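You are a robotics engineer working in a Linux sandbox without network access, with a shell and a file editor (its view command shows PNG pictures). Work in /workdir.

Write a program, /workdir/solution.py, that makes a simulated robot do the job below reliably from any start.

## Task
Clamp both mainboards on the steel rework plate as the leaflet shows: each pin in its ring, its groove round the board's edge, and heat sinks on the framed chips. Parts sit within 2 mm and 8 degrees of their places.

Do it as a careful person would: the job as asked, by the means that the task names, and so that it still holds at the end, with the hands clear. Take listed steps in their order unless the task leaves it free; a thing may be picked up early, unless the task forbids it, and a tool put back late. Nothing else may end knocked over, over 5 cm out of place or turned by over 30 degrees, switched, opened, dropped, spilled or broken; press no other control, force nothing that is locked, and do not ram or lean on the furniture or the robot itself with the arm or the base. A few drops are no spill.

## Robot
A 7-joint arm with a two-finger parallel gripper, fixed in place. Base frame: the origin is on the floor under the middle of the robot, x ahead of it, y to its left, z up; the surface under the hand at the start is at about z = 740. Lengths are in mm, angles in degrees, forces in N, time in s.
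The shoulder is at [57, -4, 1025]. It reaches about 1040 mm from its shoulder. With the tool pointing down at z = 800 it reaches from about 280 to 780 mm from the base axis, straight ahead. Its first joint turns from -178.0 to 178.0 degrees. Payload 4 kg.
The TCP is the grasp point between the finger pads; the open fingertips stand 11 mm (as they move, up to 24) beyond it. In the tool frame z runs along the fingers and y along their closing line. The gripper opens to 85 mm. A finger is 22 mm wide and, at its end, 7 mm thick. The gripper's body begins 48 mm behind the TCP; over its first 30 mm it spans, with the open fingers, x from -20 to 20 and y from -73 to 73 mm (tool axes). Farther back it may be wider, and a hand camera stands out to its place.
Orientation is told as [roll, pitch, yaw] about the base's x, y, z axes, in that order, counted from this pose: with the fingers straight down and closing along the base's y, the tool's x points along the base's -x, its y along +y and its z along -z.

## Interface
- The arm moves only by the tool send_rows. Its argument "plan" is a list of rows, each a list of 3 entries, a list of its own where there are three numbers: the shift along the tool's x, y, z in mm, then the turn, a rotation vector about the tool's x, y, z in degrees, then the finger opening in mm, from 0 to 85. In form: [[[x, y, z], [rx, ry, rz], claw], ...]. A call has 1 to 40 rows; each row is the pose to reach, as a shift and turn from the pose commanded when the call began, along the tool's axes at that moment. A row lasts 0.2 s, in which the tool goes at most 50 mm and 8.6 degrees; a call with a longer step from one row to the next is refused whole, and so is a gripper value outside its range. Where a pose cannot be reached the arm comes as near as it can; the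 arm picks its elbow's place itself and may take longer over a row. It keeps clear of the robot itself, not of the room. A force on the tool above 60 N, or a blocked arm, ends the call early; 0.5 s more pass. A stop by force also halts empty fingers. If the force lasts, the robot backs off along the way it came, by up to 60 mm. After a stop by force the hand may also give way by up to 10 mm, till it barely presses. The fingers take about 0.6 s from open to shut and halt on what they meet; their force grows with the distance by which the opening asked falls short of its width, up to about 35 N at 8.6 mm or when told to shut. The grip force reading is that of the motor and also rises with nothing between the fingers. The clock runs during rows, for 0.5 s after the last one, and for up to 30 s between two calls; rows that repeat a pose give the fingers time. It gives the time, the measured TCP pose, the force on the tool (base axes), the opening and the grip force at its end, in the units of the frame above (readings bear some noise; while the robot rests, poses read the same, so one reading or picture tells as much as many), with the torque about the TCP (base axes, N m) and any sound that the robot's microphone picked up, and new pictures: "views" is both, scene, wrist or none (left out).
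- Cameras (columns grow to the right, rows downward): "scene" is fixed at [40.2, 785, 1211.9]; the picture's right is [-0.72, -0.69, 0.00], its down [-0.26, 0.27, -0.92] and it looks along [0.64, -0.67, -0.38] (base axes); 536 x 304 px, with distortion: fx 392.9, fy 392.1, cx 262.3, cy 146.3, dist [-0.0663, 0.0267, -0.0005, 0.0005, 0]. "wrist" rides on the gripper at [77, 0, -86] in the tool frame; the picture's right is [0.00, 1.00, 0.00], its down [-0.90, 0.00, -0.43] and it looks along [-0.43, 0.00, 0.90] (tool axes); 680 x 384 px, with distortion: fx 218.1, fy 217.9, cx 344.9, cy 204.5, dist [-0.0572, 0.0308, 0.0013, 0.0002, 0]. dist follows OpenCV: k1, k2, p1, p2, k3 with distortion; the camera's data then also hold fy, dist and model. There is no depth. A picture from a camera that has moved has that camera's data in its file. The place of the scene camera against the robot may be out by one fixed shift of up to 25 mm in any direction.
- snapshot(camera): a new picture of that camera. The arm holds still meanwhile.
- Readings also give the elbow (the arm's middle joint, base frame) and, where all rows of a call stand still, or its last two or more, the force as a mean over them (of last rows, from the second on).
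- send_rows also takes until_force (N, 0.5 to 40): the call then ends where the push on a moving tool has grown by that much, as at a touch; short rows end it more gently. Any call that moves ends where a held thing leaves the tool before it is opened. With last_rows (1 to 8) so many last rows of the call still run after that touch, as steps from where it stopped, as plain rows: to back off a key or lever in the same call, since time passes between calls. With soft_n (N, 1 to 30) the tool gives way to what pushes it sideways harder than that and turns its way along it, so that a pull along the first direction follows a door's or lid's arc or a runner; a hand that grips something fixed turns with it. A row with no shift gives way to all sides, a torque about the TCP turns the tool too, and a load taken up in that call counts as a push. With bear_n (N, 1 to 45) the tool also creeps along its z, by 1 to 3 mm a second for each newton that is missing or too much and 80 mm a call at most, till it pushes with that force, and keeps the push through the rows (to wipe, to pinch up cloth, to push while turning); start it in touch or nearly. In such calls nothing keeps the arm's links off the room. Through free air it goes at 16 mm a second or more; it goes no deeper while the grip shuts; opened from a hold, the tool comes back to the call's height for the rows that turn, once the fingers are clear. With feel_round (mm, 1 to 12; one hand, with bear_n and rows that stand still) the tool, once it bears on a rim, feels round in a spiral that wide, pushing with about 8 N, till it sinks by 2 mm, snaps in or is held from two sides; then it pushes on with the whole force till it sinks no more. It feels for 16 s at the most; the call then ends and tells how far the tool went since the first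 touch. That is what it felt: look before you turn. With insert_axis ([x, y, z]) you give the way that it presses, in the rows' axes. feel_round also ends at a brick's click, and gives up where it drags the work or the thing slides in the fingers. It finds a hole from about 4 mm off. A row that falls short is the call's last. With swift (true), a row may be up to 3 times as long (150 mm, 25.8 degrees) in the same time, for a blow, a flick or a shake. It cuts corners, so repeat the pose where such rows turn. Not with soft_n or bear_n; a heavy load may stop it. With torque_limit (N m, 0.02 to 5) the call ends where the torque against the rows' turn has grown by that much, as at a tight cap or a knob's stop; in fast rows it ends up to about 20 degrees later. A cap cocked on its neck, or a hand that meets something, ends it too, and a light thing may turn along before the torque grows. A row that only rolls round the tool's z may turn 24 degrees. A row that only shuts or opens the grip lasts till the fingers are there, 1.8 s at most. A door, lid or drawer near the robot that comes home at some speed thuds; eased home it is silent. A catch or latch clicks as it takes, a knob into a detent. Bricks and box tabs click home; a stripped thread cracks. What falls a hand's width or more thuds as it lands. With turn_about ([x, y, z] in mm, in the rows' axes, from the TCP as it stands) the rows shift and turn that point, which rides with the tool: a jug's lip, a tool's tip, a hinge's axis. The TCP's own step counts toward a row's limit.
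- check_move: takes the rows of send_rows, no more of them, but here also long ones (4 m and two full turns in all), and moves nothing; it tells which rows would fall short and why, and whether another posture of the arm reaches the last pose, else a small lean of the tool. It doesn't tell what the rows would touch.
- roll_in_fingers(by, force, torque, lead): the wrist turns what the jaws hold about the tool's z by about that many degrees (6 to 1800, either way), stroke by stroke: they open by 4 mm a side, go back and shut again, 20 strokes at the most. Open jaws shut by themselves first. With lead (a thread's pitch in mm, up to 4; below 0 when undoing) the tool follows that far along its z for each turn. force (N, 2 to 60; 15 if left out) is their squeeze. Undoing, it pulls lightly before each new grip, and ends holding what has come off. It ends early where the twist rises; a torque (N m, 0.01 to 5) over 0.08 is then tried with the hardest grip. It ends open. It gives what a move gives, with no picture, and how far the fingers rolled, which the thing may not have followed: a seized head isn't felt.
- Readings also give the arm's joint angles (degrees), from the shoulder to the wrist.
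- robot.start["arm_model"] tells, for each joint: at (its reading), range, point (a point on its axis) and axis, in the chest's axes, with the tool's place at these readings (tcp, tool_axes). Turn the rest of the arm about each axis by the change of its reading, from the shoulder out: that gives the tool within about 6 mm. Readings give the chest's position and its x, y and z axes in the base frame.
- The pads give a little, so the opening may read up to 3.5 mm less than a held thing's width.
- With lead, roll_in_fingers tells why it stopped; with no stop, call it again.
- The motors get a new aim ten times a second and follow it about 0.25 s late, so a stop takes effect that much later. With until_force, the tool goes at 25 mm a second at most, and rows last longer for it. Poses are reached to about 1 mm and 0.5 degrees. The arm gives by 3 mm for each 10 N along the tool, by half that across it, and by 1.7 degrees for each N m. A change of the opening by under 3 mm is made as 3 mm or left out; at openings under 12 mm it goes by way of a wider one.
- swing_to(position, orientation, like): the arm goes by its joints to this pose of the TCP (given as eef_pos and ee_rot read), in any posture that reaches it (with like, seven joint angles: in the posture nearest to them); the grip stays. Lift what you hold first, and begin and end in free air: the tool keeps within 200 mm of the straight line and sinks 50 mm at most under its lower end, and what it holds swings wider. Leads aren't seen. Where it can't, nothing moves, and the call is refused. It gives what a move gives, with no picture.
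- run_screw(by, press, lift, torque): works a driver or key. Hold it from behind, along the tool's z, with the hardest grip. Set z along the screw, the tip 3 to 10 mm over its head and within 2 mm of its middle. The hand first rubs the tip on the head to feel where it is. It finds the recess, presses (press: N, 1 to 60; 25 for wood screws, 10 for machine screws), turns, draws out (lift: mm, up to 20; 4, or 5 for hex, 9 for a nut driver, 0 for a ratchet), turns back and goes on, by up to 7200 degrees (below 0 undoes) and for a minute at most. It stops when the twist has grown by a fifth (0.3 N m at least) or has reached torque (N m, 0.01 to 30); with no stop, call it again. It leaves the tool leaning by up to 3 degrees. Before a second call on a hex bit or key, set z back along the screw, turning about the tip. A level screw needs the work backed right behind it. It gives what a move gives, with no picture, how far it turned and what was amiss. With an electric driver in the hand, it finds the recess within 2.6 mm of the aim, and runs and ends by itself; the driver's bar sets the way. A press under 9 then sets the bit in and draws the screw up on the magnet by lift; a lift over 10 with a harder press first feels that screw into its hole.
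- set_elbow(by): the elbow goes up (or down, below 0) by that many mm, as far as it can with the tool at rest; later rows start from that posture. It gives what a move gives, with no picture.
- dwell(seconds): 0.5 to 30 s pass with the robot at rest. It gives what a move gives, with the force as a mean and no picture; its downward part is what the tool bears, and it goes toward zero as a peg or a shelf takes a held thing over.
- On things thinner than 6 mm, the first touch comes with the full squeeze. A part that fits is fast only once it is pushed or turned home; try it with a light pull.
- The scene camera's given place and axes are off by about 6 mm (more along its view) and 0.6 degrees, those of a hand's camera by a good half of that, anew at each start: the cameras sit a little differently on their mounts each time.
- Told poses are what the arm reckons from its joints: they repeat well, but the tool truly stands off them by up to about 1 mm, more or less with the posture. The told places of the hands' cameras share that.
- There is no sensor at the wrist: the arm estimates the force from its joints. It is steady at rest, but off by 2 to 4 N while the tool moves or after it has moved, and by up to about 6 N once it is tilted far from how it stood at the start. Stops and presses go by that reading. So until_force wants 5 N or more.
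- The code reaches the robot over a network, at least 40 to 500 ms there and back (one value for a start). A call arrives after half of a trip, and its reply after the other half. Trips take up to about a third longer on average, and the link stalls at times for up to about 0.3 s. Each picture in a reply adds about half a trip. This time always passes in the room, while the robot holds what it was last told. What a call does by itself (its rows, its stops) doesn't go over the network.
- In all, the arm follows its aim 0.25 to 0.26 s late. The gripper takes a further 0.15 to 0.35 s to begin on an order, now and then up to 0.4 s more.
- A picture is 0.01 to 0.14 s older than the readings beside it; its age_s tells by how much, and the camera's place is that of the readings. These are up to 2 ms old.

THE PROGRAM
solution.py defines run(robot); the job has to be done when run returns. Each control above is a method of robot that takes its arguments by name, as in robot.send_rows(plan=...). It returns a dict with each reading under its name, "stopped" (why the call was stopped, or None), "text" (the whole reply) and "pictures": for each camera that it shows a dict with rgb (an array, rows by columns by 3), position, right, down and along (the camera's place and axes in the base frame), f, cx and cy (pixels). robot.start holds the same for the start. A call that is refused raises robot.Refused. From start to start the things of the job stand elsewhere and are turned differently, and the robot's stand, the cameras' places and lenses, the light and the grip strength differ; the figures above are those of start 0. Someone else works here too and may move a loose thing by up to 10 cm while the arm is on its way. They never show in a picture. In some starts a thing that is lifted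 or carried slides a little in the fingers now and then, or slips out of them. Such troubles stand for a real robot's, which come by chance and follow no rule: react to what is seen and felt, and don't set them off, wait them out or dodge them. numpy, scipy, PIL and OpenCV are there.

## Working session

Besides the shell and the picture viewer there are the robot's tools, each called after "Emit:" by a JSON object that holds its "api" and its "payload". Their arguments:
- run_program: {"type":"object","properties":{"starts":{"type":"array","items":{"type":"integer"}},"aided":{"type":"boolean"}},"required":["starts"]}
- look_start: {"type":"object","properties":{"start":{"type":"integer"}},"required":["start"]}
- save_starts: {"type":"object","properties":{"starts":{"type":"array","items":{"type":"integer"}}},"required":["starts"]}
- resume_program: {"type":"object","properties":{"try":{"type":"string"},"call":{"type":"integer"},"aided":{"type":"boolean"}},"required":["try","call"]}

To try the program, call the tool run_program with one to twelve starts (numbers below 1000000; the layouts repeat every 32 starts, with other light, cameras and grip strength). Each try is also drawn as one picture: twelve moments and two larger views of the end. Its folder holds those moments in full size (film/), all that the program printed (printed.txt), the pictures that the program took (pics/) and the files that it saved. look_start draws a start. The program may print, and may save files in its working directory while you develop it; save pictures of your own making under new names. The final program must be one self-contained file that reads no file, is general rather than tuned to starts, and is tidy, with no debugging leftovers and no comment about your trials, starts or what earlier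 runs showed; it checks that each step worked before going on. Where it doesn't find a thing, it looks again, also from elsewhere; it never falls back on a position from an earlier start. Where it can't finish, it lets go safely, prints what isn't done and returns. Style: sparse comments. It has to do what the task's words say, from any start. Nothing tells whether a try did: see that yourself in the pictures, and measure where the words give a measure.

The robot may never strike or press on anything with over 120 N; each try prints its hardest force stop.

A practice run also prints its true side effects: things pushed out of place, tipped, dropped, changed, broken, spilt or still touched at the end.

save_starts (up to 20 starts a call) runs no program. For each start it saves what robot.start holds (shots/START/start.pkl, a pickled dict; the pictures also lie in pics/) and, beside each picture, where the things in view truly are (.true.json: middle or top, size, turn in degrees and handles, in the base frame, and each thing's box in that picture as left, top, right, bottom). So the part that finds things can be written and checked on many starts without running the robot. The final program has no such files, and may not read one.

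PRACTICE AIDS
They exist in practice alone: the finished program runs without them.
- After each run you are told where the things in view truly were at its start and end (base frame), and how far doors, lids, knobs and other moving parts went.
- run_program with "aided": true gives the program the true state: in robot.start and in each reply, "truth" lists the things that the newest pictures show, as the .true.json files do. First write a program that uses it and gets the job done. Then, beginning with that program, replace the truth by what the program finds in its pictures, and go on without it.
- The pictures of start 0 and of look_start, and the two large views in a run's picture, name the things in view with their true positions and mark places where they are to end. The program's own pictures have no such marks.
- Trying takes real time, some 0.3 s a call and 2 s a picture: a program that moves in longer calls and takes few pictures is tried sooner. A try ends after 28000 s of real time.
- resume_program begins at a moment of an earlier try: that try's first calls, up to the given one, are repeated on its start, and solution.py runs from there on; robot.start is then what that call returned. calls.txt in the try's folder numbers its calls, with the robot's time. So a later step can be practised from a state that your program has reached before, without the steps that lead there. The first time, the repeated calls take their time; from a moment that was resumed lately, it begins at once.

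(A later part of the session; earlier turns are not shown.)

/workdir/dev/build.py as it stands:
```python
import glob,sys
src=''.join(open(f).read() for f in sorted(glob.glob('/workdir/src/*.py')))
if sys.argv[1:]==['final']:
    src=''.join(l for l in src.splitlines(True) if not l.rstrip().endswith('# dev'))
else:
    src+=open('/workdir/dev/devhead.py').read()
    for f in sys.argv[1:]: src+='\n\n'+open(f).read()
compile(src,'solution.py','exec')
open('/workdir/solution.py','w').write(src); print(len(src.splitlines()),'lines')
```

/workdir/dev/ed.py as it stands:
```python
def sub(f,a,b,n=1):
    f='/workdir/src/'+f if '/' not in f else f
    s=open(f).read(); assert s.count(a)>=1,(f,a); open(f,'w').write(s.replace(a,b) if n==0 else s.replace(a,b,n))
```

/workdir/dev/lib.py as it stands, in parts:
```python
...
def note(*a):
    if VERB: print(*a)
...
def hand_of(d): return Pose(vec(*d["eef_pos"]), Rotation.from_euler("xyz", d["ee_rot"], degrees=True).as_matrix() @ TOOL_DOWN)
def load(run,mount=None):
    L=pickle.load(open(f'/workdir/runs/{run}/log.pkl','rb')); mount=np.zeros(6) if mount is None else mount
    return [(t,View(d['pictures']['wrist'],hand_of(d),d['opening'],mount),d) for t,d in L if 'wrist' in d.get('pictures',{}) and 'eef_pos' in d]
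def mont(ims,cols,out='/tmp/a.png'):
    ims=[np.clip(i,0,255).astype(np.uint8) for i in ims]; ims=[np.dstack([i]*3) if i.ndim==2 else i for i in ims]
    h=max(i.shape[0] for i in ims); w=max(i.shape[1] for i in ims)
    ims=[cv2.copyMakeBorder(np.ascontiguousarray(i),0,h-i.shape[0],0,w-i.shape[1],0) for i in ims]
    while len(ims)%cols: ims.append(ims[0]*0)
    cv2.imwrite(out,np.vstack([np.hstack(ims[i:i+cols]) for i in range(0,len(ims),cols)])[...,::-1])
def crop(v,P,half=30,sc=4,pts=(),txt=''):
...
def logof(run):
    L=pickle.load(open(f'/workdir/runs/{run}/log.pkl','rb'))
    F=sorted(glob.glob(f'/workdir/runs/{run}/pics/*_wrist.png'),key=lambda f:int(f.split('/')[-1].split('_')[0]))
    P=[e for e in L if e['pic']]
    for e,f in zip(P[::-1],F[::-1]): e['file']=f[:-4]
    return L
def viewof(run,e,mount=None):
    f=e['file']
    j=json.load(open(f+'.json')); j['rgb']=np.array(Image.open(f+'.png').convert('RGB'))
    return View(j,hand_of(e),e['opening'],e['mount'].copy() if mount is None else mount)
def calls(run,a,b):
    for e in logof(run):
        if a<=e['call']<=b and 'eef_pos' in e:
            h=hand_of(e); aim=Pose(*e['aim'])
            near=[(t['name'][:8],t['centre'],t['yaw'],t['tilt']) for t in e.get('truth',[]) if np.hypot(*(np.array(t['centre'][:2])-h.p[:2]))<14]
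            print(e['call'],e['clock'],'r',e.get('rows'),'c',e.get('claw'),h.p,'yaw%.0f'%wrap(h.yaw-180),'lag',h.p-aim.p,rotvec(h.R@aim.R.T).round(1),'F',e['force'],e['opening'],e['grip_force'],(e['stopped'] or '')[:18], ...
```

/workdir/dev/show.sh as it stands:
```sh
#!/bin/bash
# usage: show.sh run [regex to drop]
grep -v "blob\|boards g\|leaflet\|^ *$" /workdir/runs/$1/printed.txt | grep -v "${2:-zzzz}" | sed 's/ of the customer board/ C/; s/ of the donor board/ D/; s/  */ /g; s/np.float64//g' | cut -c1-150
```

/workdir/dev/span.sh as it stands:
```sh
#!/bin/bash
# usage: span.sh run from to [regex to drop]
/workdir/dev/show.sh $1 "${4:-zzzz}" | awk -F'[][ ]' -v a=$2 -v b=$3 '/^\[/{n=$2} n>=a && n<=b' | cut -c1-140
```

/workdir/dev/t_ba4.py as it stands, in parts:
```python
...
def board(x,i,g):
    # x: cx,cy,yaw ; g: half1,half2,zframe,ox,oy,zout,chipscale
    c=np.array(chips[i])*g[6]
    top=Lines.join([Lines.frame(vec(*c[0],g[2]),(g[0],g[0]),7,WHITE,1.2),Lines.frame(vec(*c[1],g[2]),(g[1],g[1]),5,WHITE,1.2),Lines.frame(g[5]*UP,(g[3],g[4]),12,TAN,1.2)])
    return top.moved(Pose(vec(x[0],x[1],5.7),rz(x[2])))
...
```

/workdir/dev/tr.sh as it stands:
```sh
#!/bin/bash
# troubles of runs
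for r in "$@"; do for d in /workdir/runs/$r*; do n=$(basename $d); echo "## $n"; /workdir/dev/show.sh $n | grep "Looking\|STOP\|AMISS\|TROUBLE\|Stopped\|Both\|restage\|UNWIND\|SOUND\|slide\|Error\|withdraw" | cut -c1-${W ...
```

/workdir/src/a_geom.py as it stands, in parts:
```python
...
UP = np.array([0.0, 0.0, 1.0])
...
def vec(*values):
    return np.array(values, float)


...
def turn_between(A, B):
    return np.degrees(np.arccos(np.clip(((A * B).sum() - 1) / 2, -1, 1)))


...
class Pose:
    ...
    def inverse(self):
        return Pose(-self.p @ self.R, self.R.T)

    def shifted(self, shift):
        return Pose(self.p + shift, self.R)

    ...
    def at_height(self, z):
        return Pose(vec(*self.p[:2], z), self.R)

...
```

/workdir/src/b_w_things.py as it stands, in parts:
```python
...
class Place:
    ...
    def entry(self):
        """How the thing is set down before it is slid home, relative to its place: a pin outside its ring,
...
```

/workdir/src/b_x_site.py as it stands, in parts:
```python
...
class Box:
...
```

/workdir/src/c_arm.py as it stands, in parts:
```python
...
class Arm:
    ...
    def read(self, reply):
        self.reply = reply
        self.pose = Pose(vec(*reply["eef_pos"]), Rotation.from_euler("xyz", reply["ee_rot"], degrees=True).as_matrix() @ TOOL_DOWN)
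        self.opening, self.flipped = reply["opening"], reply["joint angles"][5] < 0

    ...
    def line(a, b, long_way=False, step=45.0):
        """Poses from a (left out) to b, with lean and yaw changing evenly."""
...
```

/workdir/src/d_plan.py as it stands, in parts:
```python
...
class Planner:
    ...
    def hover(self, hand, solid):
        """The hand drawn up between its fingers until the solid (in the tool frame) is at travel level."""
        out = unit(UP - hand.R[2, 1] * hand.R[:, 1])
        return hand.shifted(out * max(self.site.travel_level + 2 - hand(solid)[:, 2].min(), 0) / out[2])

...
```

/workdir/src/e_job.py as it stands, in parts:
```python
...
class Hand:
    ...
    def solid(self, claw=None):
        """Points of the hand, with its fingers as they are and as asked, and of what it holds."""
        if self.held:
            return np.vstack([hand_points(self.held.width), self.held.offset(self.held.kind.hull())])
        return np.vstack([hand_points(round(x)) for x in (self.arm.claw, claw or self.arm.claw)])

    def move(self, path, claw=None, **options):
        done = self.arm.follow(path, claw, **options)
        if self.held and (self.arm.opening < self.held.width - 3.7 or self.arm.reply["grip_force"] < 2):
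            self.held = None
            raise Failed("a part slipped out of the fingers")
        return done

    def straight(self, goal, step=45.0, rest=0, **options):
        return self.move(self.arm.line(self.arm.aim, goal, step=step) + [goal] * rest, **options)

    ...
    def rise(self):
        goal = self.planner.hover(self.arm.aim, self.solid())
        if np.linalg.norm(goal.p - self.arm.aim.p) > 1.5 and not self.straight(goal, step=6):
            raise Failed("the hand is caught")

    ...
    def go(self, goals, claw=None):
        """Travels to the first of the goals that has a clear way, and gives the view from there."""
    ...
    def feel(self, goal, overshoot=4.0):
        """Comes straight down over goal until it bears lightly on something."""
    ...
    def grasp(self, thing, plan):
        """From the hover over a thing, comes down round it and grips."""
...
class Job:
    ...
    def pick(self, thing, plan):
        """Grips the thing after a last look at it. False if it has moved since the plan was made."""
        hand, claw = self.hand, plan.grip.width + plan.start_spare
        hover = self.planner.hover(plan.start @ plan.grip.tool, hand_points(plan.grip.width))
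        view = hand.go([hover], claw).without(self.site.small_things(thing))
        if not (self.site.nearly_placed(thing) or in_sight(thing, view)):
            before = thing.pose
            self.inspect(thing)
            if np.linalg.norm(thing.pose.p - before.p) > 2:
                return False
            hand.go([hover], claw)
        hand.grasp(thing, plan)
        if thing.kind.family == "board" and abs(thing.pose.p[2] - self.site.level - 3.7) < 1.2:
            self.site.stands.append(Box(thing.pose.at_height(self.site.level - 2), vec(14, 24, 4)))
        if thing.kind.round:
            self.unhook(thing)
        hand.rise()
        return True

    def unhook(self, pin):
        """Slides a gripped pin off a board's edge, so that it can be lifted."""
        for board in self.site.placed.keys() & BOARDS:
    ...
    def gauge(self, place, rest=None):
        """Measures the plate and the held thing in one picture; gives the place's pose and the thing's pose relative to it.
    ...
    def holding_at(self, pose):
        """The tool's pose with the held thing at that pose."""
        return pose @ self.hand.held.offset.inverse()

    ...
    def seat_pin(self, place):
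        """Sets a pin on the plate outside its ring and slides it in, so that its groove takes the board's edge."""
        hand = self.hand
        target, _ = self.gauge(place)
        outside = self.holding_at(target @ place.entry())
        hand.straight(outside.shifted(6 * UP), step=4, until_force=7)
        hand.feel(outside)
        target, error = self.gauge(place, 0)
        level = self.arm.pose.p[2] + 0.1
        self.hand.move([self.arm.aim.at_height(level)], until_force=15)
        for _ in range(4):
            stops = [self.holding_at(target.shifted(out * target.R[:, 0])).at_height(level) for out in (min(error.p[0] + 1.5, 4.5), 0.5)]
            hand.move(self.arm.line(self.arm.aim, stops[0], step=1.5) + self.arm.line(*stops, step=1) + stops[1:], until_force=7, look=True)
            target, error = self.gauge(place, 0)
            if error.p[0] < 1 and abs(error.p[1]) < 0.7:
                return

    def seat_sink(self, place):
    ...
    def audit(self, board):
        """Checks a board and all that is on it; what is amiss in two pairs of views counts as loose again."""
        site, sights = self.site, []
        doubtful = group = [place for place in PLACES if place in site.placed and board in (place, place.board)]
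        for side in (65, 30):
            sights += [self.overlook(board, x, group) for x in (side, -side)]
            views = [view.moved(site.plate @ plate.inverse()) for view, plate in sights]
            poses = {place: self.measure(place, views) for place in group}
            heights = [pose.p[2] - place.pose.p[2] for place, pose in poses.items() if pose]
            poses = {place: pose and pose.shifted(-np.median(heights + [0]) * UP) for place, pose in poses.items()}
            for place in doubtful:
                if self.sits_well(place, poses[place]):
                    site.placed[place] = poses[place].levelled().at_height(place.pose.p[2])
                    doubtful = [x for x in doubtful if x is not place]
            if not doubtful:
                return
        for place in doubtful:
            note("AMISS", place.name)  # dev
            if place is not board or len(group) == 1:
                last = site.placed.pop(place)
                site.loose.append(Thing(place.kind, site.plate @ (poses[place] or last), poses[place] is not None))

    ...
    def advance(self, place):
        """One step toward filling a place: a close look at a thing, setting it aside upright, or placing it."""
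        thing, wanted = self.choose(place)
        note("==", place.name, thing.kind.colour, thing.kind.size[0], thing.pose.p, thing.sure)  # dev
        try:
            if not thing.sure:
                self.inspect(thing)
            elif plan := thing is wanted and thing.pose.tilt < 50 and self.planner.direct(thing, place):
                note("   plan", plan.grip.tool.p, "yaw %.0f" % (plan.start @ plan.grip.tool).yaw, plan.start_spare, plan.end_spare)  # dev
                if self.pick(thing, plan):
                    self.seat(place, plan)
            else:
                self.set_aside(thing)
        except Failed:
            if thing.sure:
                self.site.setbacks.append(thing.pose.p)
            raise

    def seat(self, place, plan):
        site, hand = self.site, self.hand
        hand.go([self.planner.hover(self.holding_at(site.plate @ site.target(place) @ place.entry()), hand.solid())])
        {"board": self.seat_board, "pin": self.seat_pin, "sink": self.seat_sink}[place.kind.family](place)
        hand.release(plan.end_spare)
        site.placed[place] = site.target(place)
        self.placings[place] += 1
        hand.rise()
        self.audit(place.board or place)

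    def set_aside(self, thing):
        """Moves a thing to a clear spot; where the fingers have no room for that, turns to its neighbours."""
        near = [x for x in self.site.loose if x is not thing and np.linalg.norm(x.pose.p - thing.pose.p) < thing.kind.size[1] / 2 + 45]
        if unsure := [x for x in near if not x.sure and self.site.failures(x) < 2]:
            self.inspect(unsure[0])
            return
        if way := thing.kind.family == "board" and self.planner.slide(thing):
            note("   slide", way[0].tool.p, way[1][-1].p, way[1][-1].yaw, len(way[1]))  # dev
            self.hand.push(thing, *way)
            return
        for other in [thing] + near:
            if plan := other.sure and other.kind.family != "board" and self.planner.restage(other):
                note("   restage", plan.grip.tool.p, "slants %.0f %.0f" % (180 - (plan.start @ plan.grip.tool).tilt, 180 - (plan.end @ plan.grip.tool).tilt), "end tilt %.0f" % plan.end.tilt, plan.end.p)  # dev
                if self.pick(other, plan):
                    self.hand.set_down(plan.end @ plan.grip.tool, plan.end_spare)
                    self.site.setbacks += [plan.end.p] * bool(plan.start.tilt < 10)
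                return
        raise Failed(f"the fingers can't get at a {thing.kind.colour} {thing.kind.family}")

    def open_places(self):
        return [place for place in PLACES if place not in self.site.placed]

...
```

Emit:
{"api": "resume_program", "payload": {"try": "037_start66", "call": 203, "aided": true}}

```text
start 66: the program ran to its end; ended at 490 s after 19 calls; force stops 0; side effects: none; picture: runs/038_start66/film.png
truly, at the start (base frame, mm): customer mainboard middle [715.0, 285.0, 756.0], turned -90.0 degrees; donor mainboard middle [715.0, 380.0, 756.0], turned -90.0 degrees; steel rework plate middle [625.0, 115.0, 753.0], turned -90.0 degrees; red clamp pin middle [672.0, -96.0, 754.0], turned 38.0 degrees; red clamp pin middle [746.0, -46.0, 754.0], turned 97.0 degrees; blue clamp pin middle [396.0, -84.0, 748.0], turned 11.0 degrees; blue clamp pin middle [643.0, -141.0, 754.0], turned 77.0 degrees; yellow clamp pin middle [758.0, -202.0, 754.0], turned -62.0 degrees; red clamp pin middle [511.0, -162.0, 754.0], turned 160.0 degrees; red clamp pin middle [721.0, -8.0, 754.0], turned -80.0 degrees; blue clamp pin middle [763.0, 104.0, 754.0], turned 83.0 degrees; blue clamp pin middle [576.0, -128.0, 754.0], turned 39.0 degrees; large heat sink middle [606.0, -21.0, 751.0], turned 154.0 degrees; small heat sink middle [370.0, 365.0, 745.0], turned -156.0 degrees; large heat sink middle [647.0, 411.0, 751.0], turned -47.0 degrees; small heat sink middle [521.0, 245.0, 751.0], turned 1.0 degrees
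truly, at the end (base frame, mm): customer mainboard middle [624.0, 171.0, 758.0], turned -90.0 degrees; donor mainboard middle [624.0, 60.0, 758.0], turned -90.0 degrees; steel rework plate middle [625.0, 115.0, 753.0], turned -90.0 degrees; red clamp pin middle [664.0, 54.0, 760.0], turned 84.0 degrees; red clamp pin middle [585.0, 167.0, 760.0], turned 136.0 degrees; blue clamp pin middle [626.0, 88.0, 760.0], turned 101.0 degrees; blue clamp pin middle [631.0, 32.0, 760.0], turned -148.0 degrees; yellow clamp pin middle [640.0, 143.0, 760.0], turned -17.0 degrees; red clamp pin middle [585.0, 65.0, 760.0], turned -139.0 degrees; red clamp pin middle [664.0, 177.0, 760.0], turned -35.0 degrees; blue clamp pin middle [609.0, 143.0, 760.0], turned 84.0 degrees; blue clamp pin middle [627.0, 198.0, 760.0], turned 69.0 degrees; large heat sink middle [639.0, 177.0, 763.0], turned 90.0 degrees; small heat sink middle [370.0, 365.0, 745.0], turned -156.0 degrees; large heat sink middle [647.0, 411.0, 751.0], turned -47.0 degrees; small heat sink middle [521.0, 245.0, 751.0], turned 1.0 degrees
```

```bash
cd /workdir && head -14 runs/038_start66/printed.txt | cut -c1-250; dev/span.sh 037_start66 213 232 "held share\|audit\|upright" | cut -c1-130; python3 - <<'E'
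exec(open('dev/lib.py').read())
calls('037_start66',215,222)
E
```

```text
start [631.2 172.9 812. ] [0.9, 1.8, -1.1] 
204 [635.7 173.3 796.9] [1.1, 1.1, -1.5] 
205 [635.6 173.8 790.2] [1.2, 0.5, -1.7] donor1 [1. 0. 0.] t0.0; large16 [ 0.  1. -6.] t14.0
206 [635.9 173.9 790.2] [0.5, 0.2, 1.5] blue 10 [0. 1. 0.] t0.0
207 [635.9 173.8 790.2] [1.4, 0.6, -1.6] 
208 [633.8 171.8 790.3] [4.0, 2.3, -1.4] custo0 [-1.  0.  0.] t0.0; donor1 [-1.  0.  0.] t0.0; blue 10 [ 0. -1.  0.] t0.0; large16 [-2. -2.  0.] t14.0
209 [633.7 171.7 790.3] [4.0, 2.7, -1.5] blue 11 [ 0. -1.  0.] t0.0
210 [632.5 171.  790.5] [2.5, 0.8, -0.7] large16 [ 1.  1. -3.] t0.0
211 [630.5 170.8 807.6] [1.2, 1.4, -3.0] 
212 [589.9  94.3 807.8] [2.3, 1.4, -1.8] 
                                                                                                                                                                                                                                                          
[213 481] plate moved [-0. 0.54 -0.13] [-0.02 0.09 0.05] share [0.91]
[214 483] plate moved [-0.2 -0.29 0.21] [ 0.01 0.03 -0.01] share [0.99]
[215 485] plate moved [ 0.39 0.13 -0.15] [0.01 0.03 0.05] share [0.9]
[215 485] AMISS red pin C
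[215 485] == red pin C red 15.0 [582.42 166.33 759.96] True
[215 485] plan [ 2.17 0. 24.75] yaw 0 12 8
[218 491] gripped 14.9 15.5 [-0.15 0.02 -0.1 ]
[221 495] plate moved [-2.67 -1.41 0.18] [-0.05 0.05 -0.25] share [0.84]
[221 495] gauge in hand [-0.78 0.58 -0.07] error [ 7.56 3.92 27.44] [0.1 0.2 0.28]
[224 502] feel 0.34 0.24 [-0.5, 1.3, 3.0]
[224 502] plate moved [0.33 0.35 0.23] [-0.06 0.05 -0.02] share [0.89]
[224 502] gauge in hand [-0.02 0.04 0.17] error [ 8.52 -0.42 -0. ] [-0.1 -0. 0.02]
[226 505] plate moved [ 0.13 -0.03 0.36] [-0.04 0.06 -0.04] share [0.87]
[226 505] gauge in hand [ 0.17 -0.17 -0.01] error [ 0.6 0.3 -0. ] [-0.1 -0.1 0.06]
[229 510] plate moved [-0.17 -0.28 0.26] [-0.03 0.1 0.06] share [0.92]
[230 512] plate moved [ 0.68 0.22 -0.18] [-0.04 0.08 -0. ] share [0.86]
[230 512] == small heat sink C copper 11.0 [521.58 245.39 753.86] False
215 484.9 r 4 c 85.0 [607.4 189.2 807.6] yaw-180 lag [-0.22 -0.11 -0.26] [-0.1 -0.  -0.1] F [-0.6, -0.6, -2.7] 85.1 0.0  []
216 486.8 r 3 c 27.0 [579.6 166.2 804.7] yaw-180 lag [-0.66 -0.12 -0.2 ] [ 0.2  0.1 -0. ] F [-0.1, 1.9, -3.2] 26.7 0.0  []
217 488.9 r 7 c 27.0 [580.2 165.9 784.4] yaw-180 lag [-0.06 -0.42 -0.31] [ 0.1  0.1 -0.1] F [2.2, 0.5, -0.9] 26.7 0.1  
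218 490.6 r 2 c 10.0 [580.1 166.3 784.8] yaw-180 lag [-0.16 -0.02  0.09] [-0.1 -0.2  0. ] F [1.3, -0.1, -2.0] 14.9 15.5  
219 491.9 r 3 c 10.0 [574.9 166.5 784.9] yaw-180 lag [-0.27  0.19  0.17] [-0.1 -0.2  0. ] F [2.3, -0.6, -2.5] 14.9 15.3  
220 493.6 r 5 c 10.0 [575.1 166.1 812.8] yaw-180 lag [-0.   -0.28  0.07] [ 0.  -0.1  0. ] F [1.7, 2.0, -0.8] 14.9 15.6  
221 494.9 r 3 c 10.0 [575.8 165.4 812.4] yaw-180 lag [-0.06 -0.44 -0.32] [-0.1 -0.2  0. ] F [1.8, 2.1, -0.5] 14.9 14.8  []
222 497.0 r 6 c 10.0 [575.7 169.5 790. ] yaw-180 lag [ 0.25  0.21 -0.96] [0.2 0.1 0. ] F [0.4, 1.8, -0.5] 14.9 15.7  
```

```bash
cd /workdir && cp -r src /tmp/src_037 && python3 - <<'E'
exec(open('dev/ed.py').read())
sub('e_job.py','''        hand.grasp(thing, plan)
        if thing.kind.family == "board" and abs(thing.pose.p[2] - self.site.level - 3.7) < 1.2:
            self.site.stands.append(Box(thing.pose.at_height(self.site.level - 2), vec(14, 24, 4)))
        if thing.kind.round:
            self.unhook(thing)
        hand.rise()
        return True
''','''        hand.grasp(thing, plan)
        return True

    def lift(self, thing):
        if thing.kind.family == "board" and abs(thing.pose.p[2] - self.site.level - 3.7) < 1.2:
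            self.site.stands.append(Box(thing.pose.at_height(self.site.level - 2), vec(14, 24, 4)))
        if thing.kind.round:
            self.unhook(thing)
        self.hand.rise()
''')
sub('e_job.py','''        """Sets a pin on the plate outside its ring and slides it in, so that its groove takes the board's edge."""
        hand = self.hand
        target, _ = self.gauge(place)
        outside = self.holding_at(target @ place.entry())
        hand.straight(outside.shifted(6 * UP), step=4, until_force=7)
        hand.feel(outside)
        target, error = self.gauge(place, 0)
        level = self.arm.pose.p[2] + 0.1
        self.hand.move([self.arm.aim.at_height(level)], until_force=15)
        for _ in range(4):
            stops = [self.holding_at(target.shifted(out * target.R[:, 0])).at_height(level) for out in (min(error.p[0] + 1.5, 4.5), 0.5)]
            hand.move(self.arm.line(self.arm.aim, stops[0], step=1.5) + self.arm.line(*stops, step=1) + stops[1:], until_force=7, look=True)
            target, error = self.gauge(place, 0)
            if error.p[0] < 1 and abs(error.p[1]) < 0.7:
                return
''','''        """Sets a pin on the plate outside its ring and slides it in."""
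        target, _ = self.gauge(place)
        outside = self.holding_at(target @ place.entry())
        self.hand.straight(outside.shifted(6 * UP), step=4, until_force=7)
        self.hand.feel(outside)
        self.slide_pin(place, self.arm.pose.p[2] + 0.1)

    def slide_pin(self, place, level):
        """With the tool at that level, slides a pin into its ring, so that its groove takes the board's edge."""
        hand, arm = self.hand, self.arm
        target, error = self.gauge(place, 0)
        hand.move([arm.aim.at_height(level)], until_force=15)
        for _ in range(4):
            before = error.p[0]
            stops = [self.holding_at(target.shifted(out * target.R[:, 0])).at_height(level) for out in (np.clip(before, 1.6, 4.5), 0.5)]
            hand.move(arm.line(arm.aim, stops[0], step=1.5) + arm.line(*stops, step=1) + stops[1:], until_force=7, look=True)
            target, error = self.gauge(place, 0)
            if abs(error.p[1]) < 0.7 and (error.p[0] < 1 or before - 0.3 < error.p[0] < 1.6):  # there, or stopped by the board
                return
''')
sub('e_job.py','''                    self.seat(place, plan)
''','''                    self.seat(thing, place, plan)
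''')
sub('e_job.py','''    def seat(self, place, plan):
        site, hand = self.site, self.hand
        hand.go([self.planner.hover(self.holding_at(site.plate @ site.target(place) @ place.entry()), hand.solid())])
        {"board": self.seat_board, "pin": self.seat_pin, "sink": self.seat_sink}[place.kind.family](place)
''','''    def seat(self, thing, place, plan):
        """Brings the gripped thing to its place. A pin that stands just outside its ring is slid in without lifting."""
        site, hand, off = self.site, self.hand, plan.end.inverse() @ plan.start
        if place.kind.round and -2.5 < off.p[0] < 10 and abs(off.p[1]) < 4 and abs(off.p[2]) < 0.8 and turn_between(off.R, np.eye(3)) < 10:
            note("   NUDGE", off.p)  # dev
            self.slide_pin(place, self.arm.aim.p[2])
        else:
            self.lift(thing)
            hand.go([self.planner.hover(self.holding_at(site.plate @ site.target(place) @ place.entry()), hand.solid())])
            {"board": self.seat_board, "pin": self.seat_pin, "sink": self.seat_sink}[place.kind.family](place)
''')
sub('e_job.py','''                if self.pick(other, plan):
                    self.hand.set_down''','''                if self.pick(other, plan):
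                    self.lift(other)
                    self.hand.set_down''')
E
dev/span.sh 037_start80 205 245 "held share\|audit\|upright\|plate moved\|blob" | cut -c1-150; python3 - <<'E'
exec(open('dev/lib.py').read())
calls('037_start80',227,232)
E
```

```text
[206 487] recognise copper 16.0 [560.47 266.84 751.47] up [0. 0. 1.] miss 0.16/0.21 margin 3.65 views 3
[206 487] == large heat sink C copper 16.0 [560.47 266.84 751.47] True
[206 487] plan [-0. 0. 24.82] yaw 69 12 8
[207 490] in sight 0.28
[209 495] gripped 15.9 19.5 [-0.31 0.15 0.29]
[211 502] gauge in hand [0.55 0. 0. ] error [ 0.33 -2.94 24.83] [9.7 9.65 0.07]
[214 510] feel -0.01 -0.01 [-1.2, 1.5, 3.1]
[215 511] gauge in hand [-0.12 0.03 0.17] error [-0.7 0.05 2.6 ] [9.7 9.65 0.06]
[215 511] short [2.38 1.73 0. ]
[216 513] gauge in hand [ 0.18 -0.02 -0.14] error [ 1.12 -1.53 2.54] [9.7 9.66 0.13]
[216 513] short [0.56 0.15 0. ]
[217 514] gauge in hand [ 0.27 -0. -0.01] error [ 2.09 -2.02 2.53] [9.7 9.75 0.09]
[217 514] short [-0.41 -0.34 0. ]
[221 523] == small heat sink C copper 11.0 [355.25 133.5 747.97] False
[224 532] recognise copper 15.0 [350.86 131.29 745.61] up [-0.14 -0.38 -0.91] miss 0.58/1.06 margin 0.78 views 3
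[224 532] == small heat sink C copper 11.0 [457.5 371.47 753.97] False
[227 539] recognise copper 11.0 [457.47 372.24 751.47] up [-0. -0. 1.] miss 0.36/0.41 margin 1.82 views 3
[227 539] == small heat sink C copper 11.0 [457.47 372.24 751.47] True
[227 539] plan [ 3. -0. 26.7] yaw -41 12 8
[228 542] in sight 0.24
[230 546] STOP stopped in row 2: the held thing left the tool; the commanded pose is now the measured one
[230 546] gripped 6.7 0.1 [-0.1 -1.44 -3.03]
Looking again: the fingers did not close on the part as planned.
[236 560] == small heat sink C copper 11.0 [356.07 132.66 747.97] False
[239 572] recognise copper 11.0 [351.23 131.11 745.47] up [0. 0. 1.] miss 0.18/0.21 margin 1.30 views 3
[239 572] == small heat sink C copper 11.0 [351.23 131.11 745.47] True
[239 572] plan [ 3. -0. 26.7] yaw 11 12 8
[240 576] in sight 0.59
[242 580] gripped 11.3 21.7 [ 0.24 -0.05 0.27]
[244 587] gauge in hand [-0.72 0. 0. ] error [-0.04 3.14 24.01] [-9.89 -9.86 0.13]
227 539.2 r 5 c 85.0 [466.  354.6 791.4] yaw118 lag [-0.45 -0.08  0.53] [-0.  -0.1 -0.2] F [-1.2, 0.5, -0.5] 85.3 0.1  []
228 541.5 r 6 c 23.0 [459.4 370.2 804.1] yaw138 lag [-0.32 -0.05 -0.27] [-0.1 -0.  -0.3] F [-0.5, -0.9, -0.8] 23.2 0.1  []
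229 544.1 r 8 c 23.0 [460.2 370.6 778.6] yaw139 lag [0.48 0.35 0.43] [-0.1 -0.1  0.2] F [-1.7, -0.6, -0.6] 23.2 0.2  
230 546.1 r 2 c 6.0 [460.6 371.4 781.2] yaw139 lag [0.88 1.15 3.03] [ 0.1 -0.2  0.2] F [-1.0, 0.1, -0.4] 6.7 0.1 stopped in row 2:  
231 547.6 r 2 c 23.0 [460.7 371.4 781.2] yaw139 lag [0.1 0.  0. ] [0. 0. 0.] F [-0.9, 0.0, -1.3] 22.9 0.0  
232 549.2 r 4 c 23.0 [460.8 371.  803.7] yaw139 lag [ 0.23 -0.34 -0.39] [ 0. -0.  0.] F [-0.7, -0.2, -0.8] 22.9 0.0  
```

```bash
cd /workdir && python3 - <<'E'
exec(open('dev/lib.py').read())
import os
n=0
for d in sorted(glob.glob('runs/03[5-7]_*')):
    r=os.path.basename(d)
    try: L=pickle.load(open(d+'/log.pkl','rb'))
    except: continue
    for p,e in zip(L,L[1:]):
        if e.get('rows')==2 and 'claw' in p and e['claw']<p['claw']-4:
            n+=1
            h=hand_of(e); dz=h.p-hand_of(p).p
            if np.linalg.norm(dz)>1.3 or e['grip_force']<5: print(r,e['call'],p['claw'],e['claw'],e['opening'],e['grip_force'],dz,h.p,e['force'],'tilt %.0f'%(180-h.tilt),(e['stopped'] or '')[17:50])
print(n)
L=logof('037_start80')
print([e['text'] for e in L if e['call']==230][0][:900])
L=logof('037_start78')
print([e['text'] for e in L if e['call']==144][0][:900])
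E
grep -n "457\.\|45[0-9]\. \|46[0-9]\." runs/037_start80/printed.txt | grep "blob\|recogn" | tail -4
```

```text
035_start33 340 28.0 11.0 16.0 20.1 [0.2 0.3 1.3] [717.  364.2 773.1] [-0.6, -0.1, 2.3] tilt 10 
035_start33 354 28.0 11.0 16.0 19.8 [0.3 0.2 1.3] [542.6 308.3 776.4] [0.2, -1.5, 4.0] tilt 0 
035_start47 38 58.0 41.0 36.7 0.3 [ 0.8 -0.4  0.6] [714.6 330.3 774. ] [-0.4, 1.4, 0.6] tilt 4  the held thing left the tool; th
035_start47 317 27.0 10.0 14.9 18.8 [0.  0.2 1.3] [585.8  62.7 785.4] [-0.8, 2.4, 1.2] tilt 5 
035_start55 88 27.0 10.0 14.7 27.1 [-0.1 -0.2  1.4] [380.7 -54.8 773.3] [1.5, 0.0, 4.1] tilt 0 
035_start55 186 27.0 10.0 14.7 28.0 [0.1 0.3 1.5] [ 685.5 -132.8  779.3] [1.6, 0.4, 0.9] tilt 0 
036_start49 37 58.0 41.0 46.0 15.7 [ 0.  -0.1  1.7] [714.3 330.3 774.5] [0.0, -0.8, 1.3] tilt 4 
036_start59 271 28.0 11.0 16.0 27.8 [ 1.3 -1.1  0.6] [716.2 453.9 768.1] [-1.5, 0.8, 2.7] tilt 36 
037_start76 37 58.0 41.0 45.9 18.2 [0.3 0.1 1.5] [714.2 329.2 773.8] [0.0, -1.2, 2.9] tilt 4 
037_start76 84 27.0 10.0 14.9 19.0 [ 0.  -0.1  1.4] [ 521.2 -168.7  779.1] [-0.5, 0.0, 2.6] tilt 0 
037_start78 144 18.0 10.0 14.8 19.8 [ 0.9 -0.8  3.3] [684.5  19.2 787.8] [-1.5, 0.3, 6.4] tilt 5 
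037_start80 100 27.0 10.0 10.4 0.1 [ 0.1 -0.1  0.3] [709.6 -14.2 779. ] [-0.1, 0.6, 0.2] tilt 0 
037_start80 230 23.0 6.0 6.7 0.1 [0.4 0.8 2.6] [460.6 371.4 781.2] [-1.0, 0.1, -0.4] tilt 0  the held thing left the tool; th
037_start85 100 27.0 10.0 14.8 25.3 [ 0.9 -0.7  1. ] [716.1 -67.2 779.3] [1.6, -0.6, 2.1] tilt 0 
490
clock: 546.1
eef_pos: [460.6, 371.4, 781.2]
ee_rot: [-0.2, 0.1, 138.7]
force: [-1.0, 0.1, -0.4]
mean force: [-1.46, -0.22, 1.02]
moment: [0.05, -0.03, -0.09]
opening: 6.7
grip_force: 0.1
joint angles: [51.4, 48.8, 15.2, 84.9, -15.2, 48.1, -72.3]
elbow: [262.1, 245.0, 1300.7]
joints allow a turn about the tool's z of: [130.0, -300.0]
chest position: [0.1, 0.1, 1024.9]
chest axes: [[1.0, 0.0, 0.0], [0.0, 1.0, 0.0], [0.0, 0.0, 1.0]]
stopped in row 2: the held thing left the tool; the commanded pose is now the measured one
clock: 420.2
eef_pos: [684.5, 19.2, 787.8]
ee_rot: [0.0, 5.3, -176.3]
force: [-1.5, 0.3, 6.4]
mean force: [-1.1, 0.88, 1.99]
moment: [-0.02, 0.01, -0.09]
opening: 14.8
grip_force: 19.8
joint angles: [4.6, 53.5, 6.2, 71.4, -6.8, 50.2, 6.7]
elbow: [397.9, 22.1, 1274.9]
joints allow a turn about the tool's z of: [210.0, -200.0]
chest position: [-0.1, 0.0, 1024.6]
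chest axes: [[1.0, 0.0, 0.0002], [0.0, 1.0, 0.0], [-0.0002, 0.0, 1.0]]
35:[15 63]    blob copper 11.0 [458. 373.] 31 103.5 0.51
154:[106 272]    blob copper 11.0 [458. 371.] 31 101.25 0.51
329:[227 539]    recognise copper 11.0 [457.47 372.24 751.47] up [-0. -0.  1.] miss 0.36/0.41 margin 1.82 views 3
338:[236 560]    blob copper 11.0 [458. 372.] 29 123.75 0.53
```

```bash
cd /workdir && dev/span.sh 037_start80 94 112 "held share\|audit\|plate moved\|blob [bcy]" | cut -c1-150; python3 - <<'E'
exec(open('dev/lib.py').read())
r='037_start80'
L=[e for e in logof(r) if e['pic'] and 95<=e['call']<=108]
ims=[crop(viewof(r,e),(709,-14,754),60,2,txt=str(e['call'])) for e in L]
mont(ims,5)
E
```

```text
[95 247] == red pin C red 15.0 [709.73 -12.21 753.97] False
[97 251] upright red [709.74 -13.8 753.84] dz -0.13 share 1.00 coloured 1.00
[97 251] == red pin C red 15.0 [709.74 -13.8 753.97] True
[97 251] plan [-0. 0. 24.85] yaw -45 12 8
[98 253] in sight 0.18
[100 258] gripped 10.4 0.1 [ 0.18 0.38 -0.18]
Looking again: the fingers did not close on the part as planned.
[106 272] == red pin C red 15.0 [676.28 50.4 753.97] False
[108 277] upright red [676.18 48.7 753.71] dz -0.26 share 1.00 coloured 1.00
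[108 277] == red pin C red 15.0 [676.18 48.7 753.97] True
[108 277] plan [-0. 0. 24.85] yaw 0 12 8
[109 280] in sight 0.45
[111 284] gripped 14.8 19.7 [0.12 0.2 0.12]
```

View /tmp/a.png

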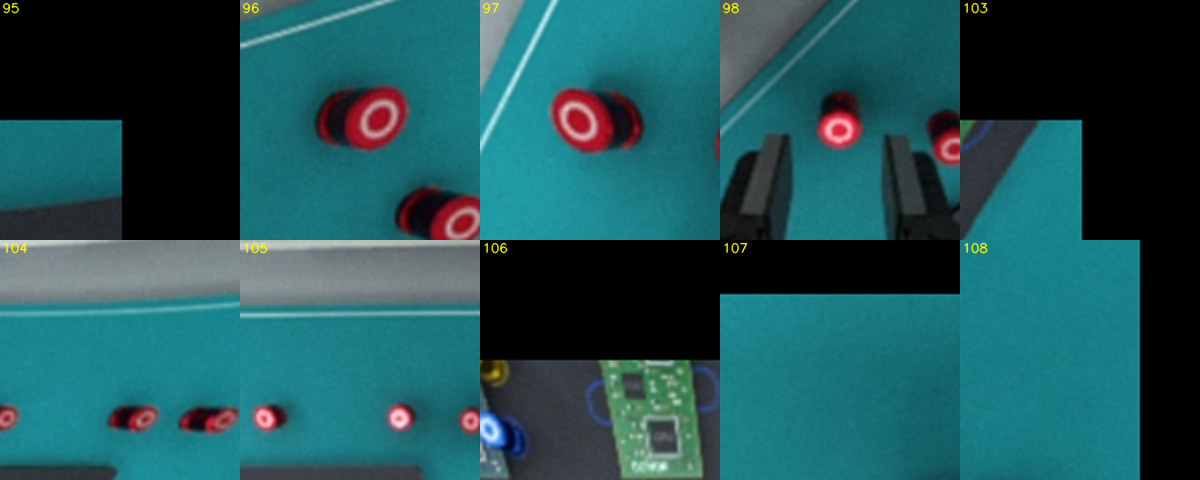

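```bash
cd /workdir && python3 - <<'E'
exec(open('dev/ed.py').read())
sub('e_job.py','''        for place in doubtful:
            note("AMISS", place.name)  # dev
''','''        if doubtful == [board] and not self.open_places():  # a pin has to push it back
            note("AMISS alone", board.name)  # dev
            self.placings[board] += 1
            off = (poses[board] or board.pose).p - board.pose.p
            doubtful = [max((x for x in group if x.kind.round), key=lambda x: off @ x.pose.R[:, 0])]
        for place in doubtful:
            note("AMISS", place.name)  # dev
''')
E
sed -i 's/|slide\\|Error/|slide\\|NUDGE\\|Error/' dev/tr.sh; python3 dev/build.py; cat dev/tr.sh | tail -1 | cut -c1-260
```

```text
1793 lines
for r in "$@"; do for d in /workdir/runs/$r*; do n=$(basename $d); echo "## $n"; /workdir/dev/show.sh $n | grep "Looking\|STOP\|AMISS\|TROUBLE\|Stopped\|Both\|restage\|UNWIND\|SOUND\|slide\|NUDGE\|Error\|withdraw" | cut -c1-${W:-90} | head -${N:-14}; done; don
```

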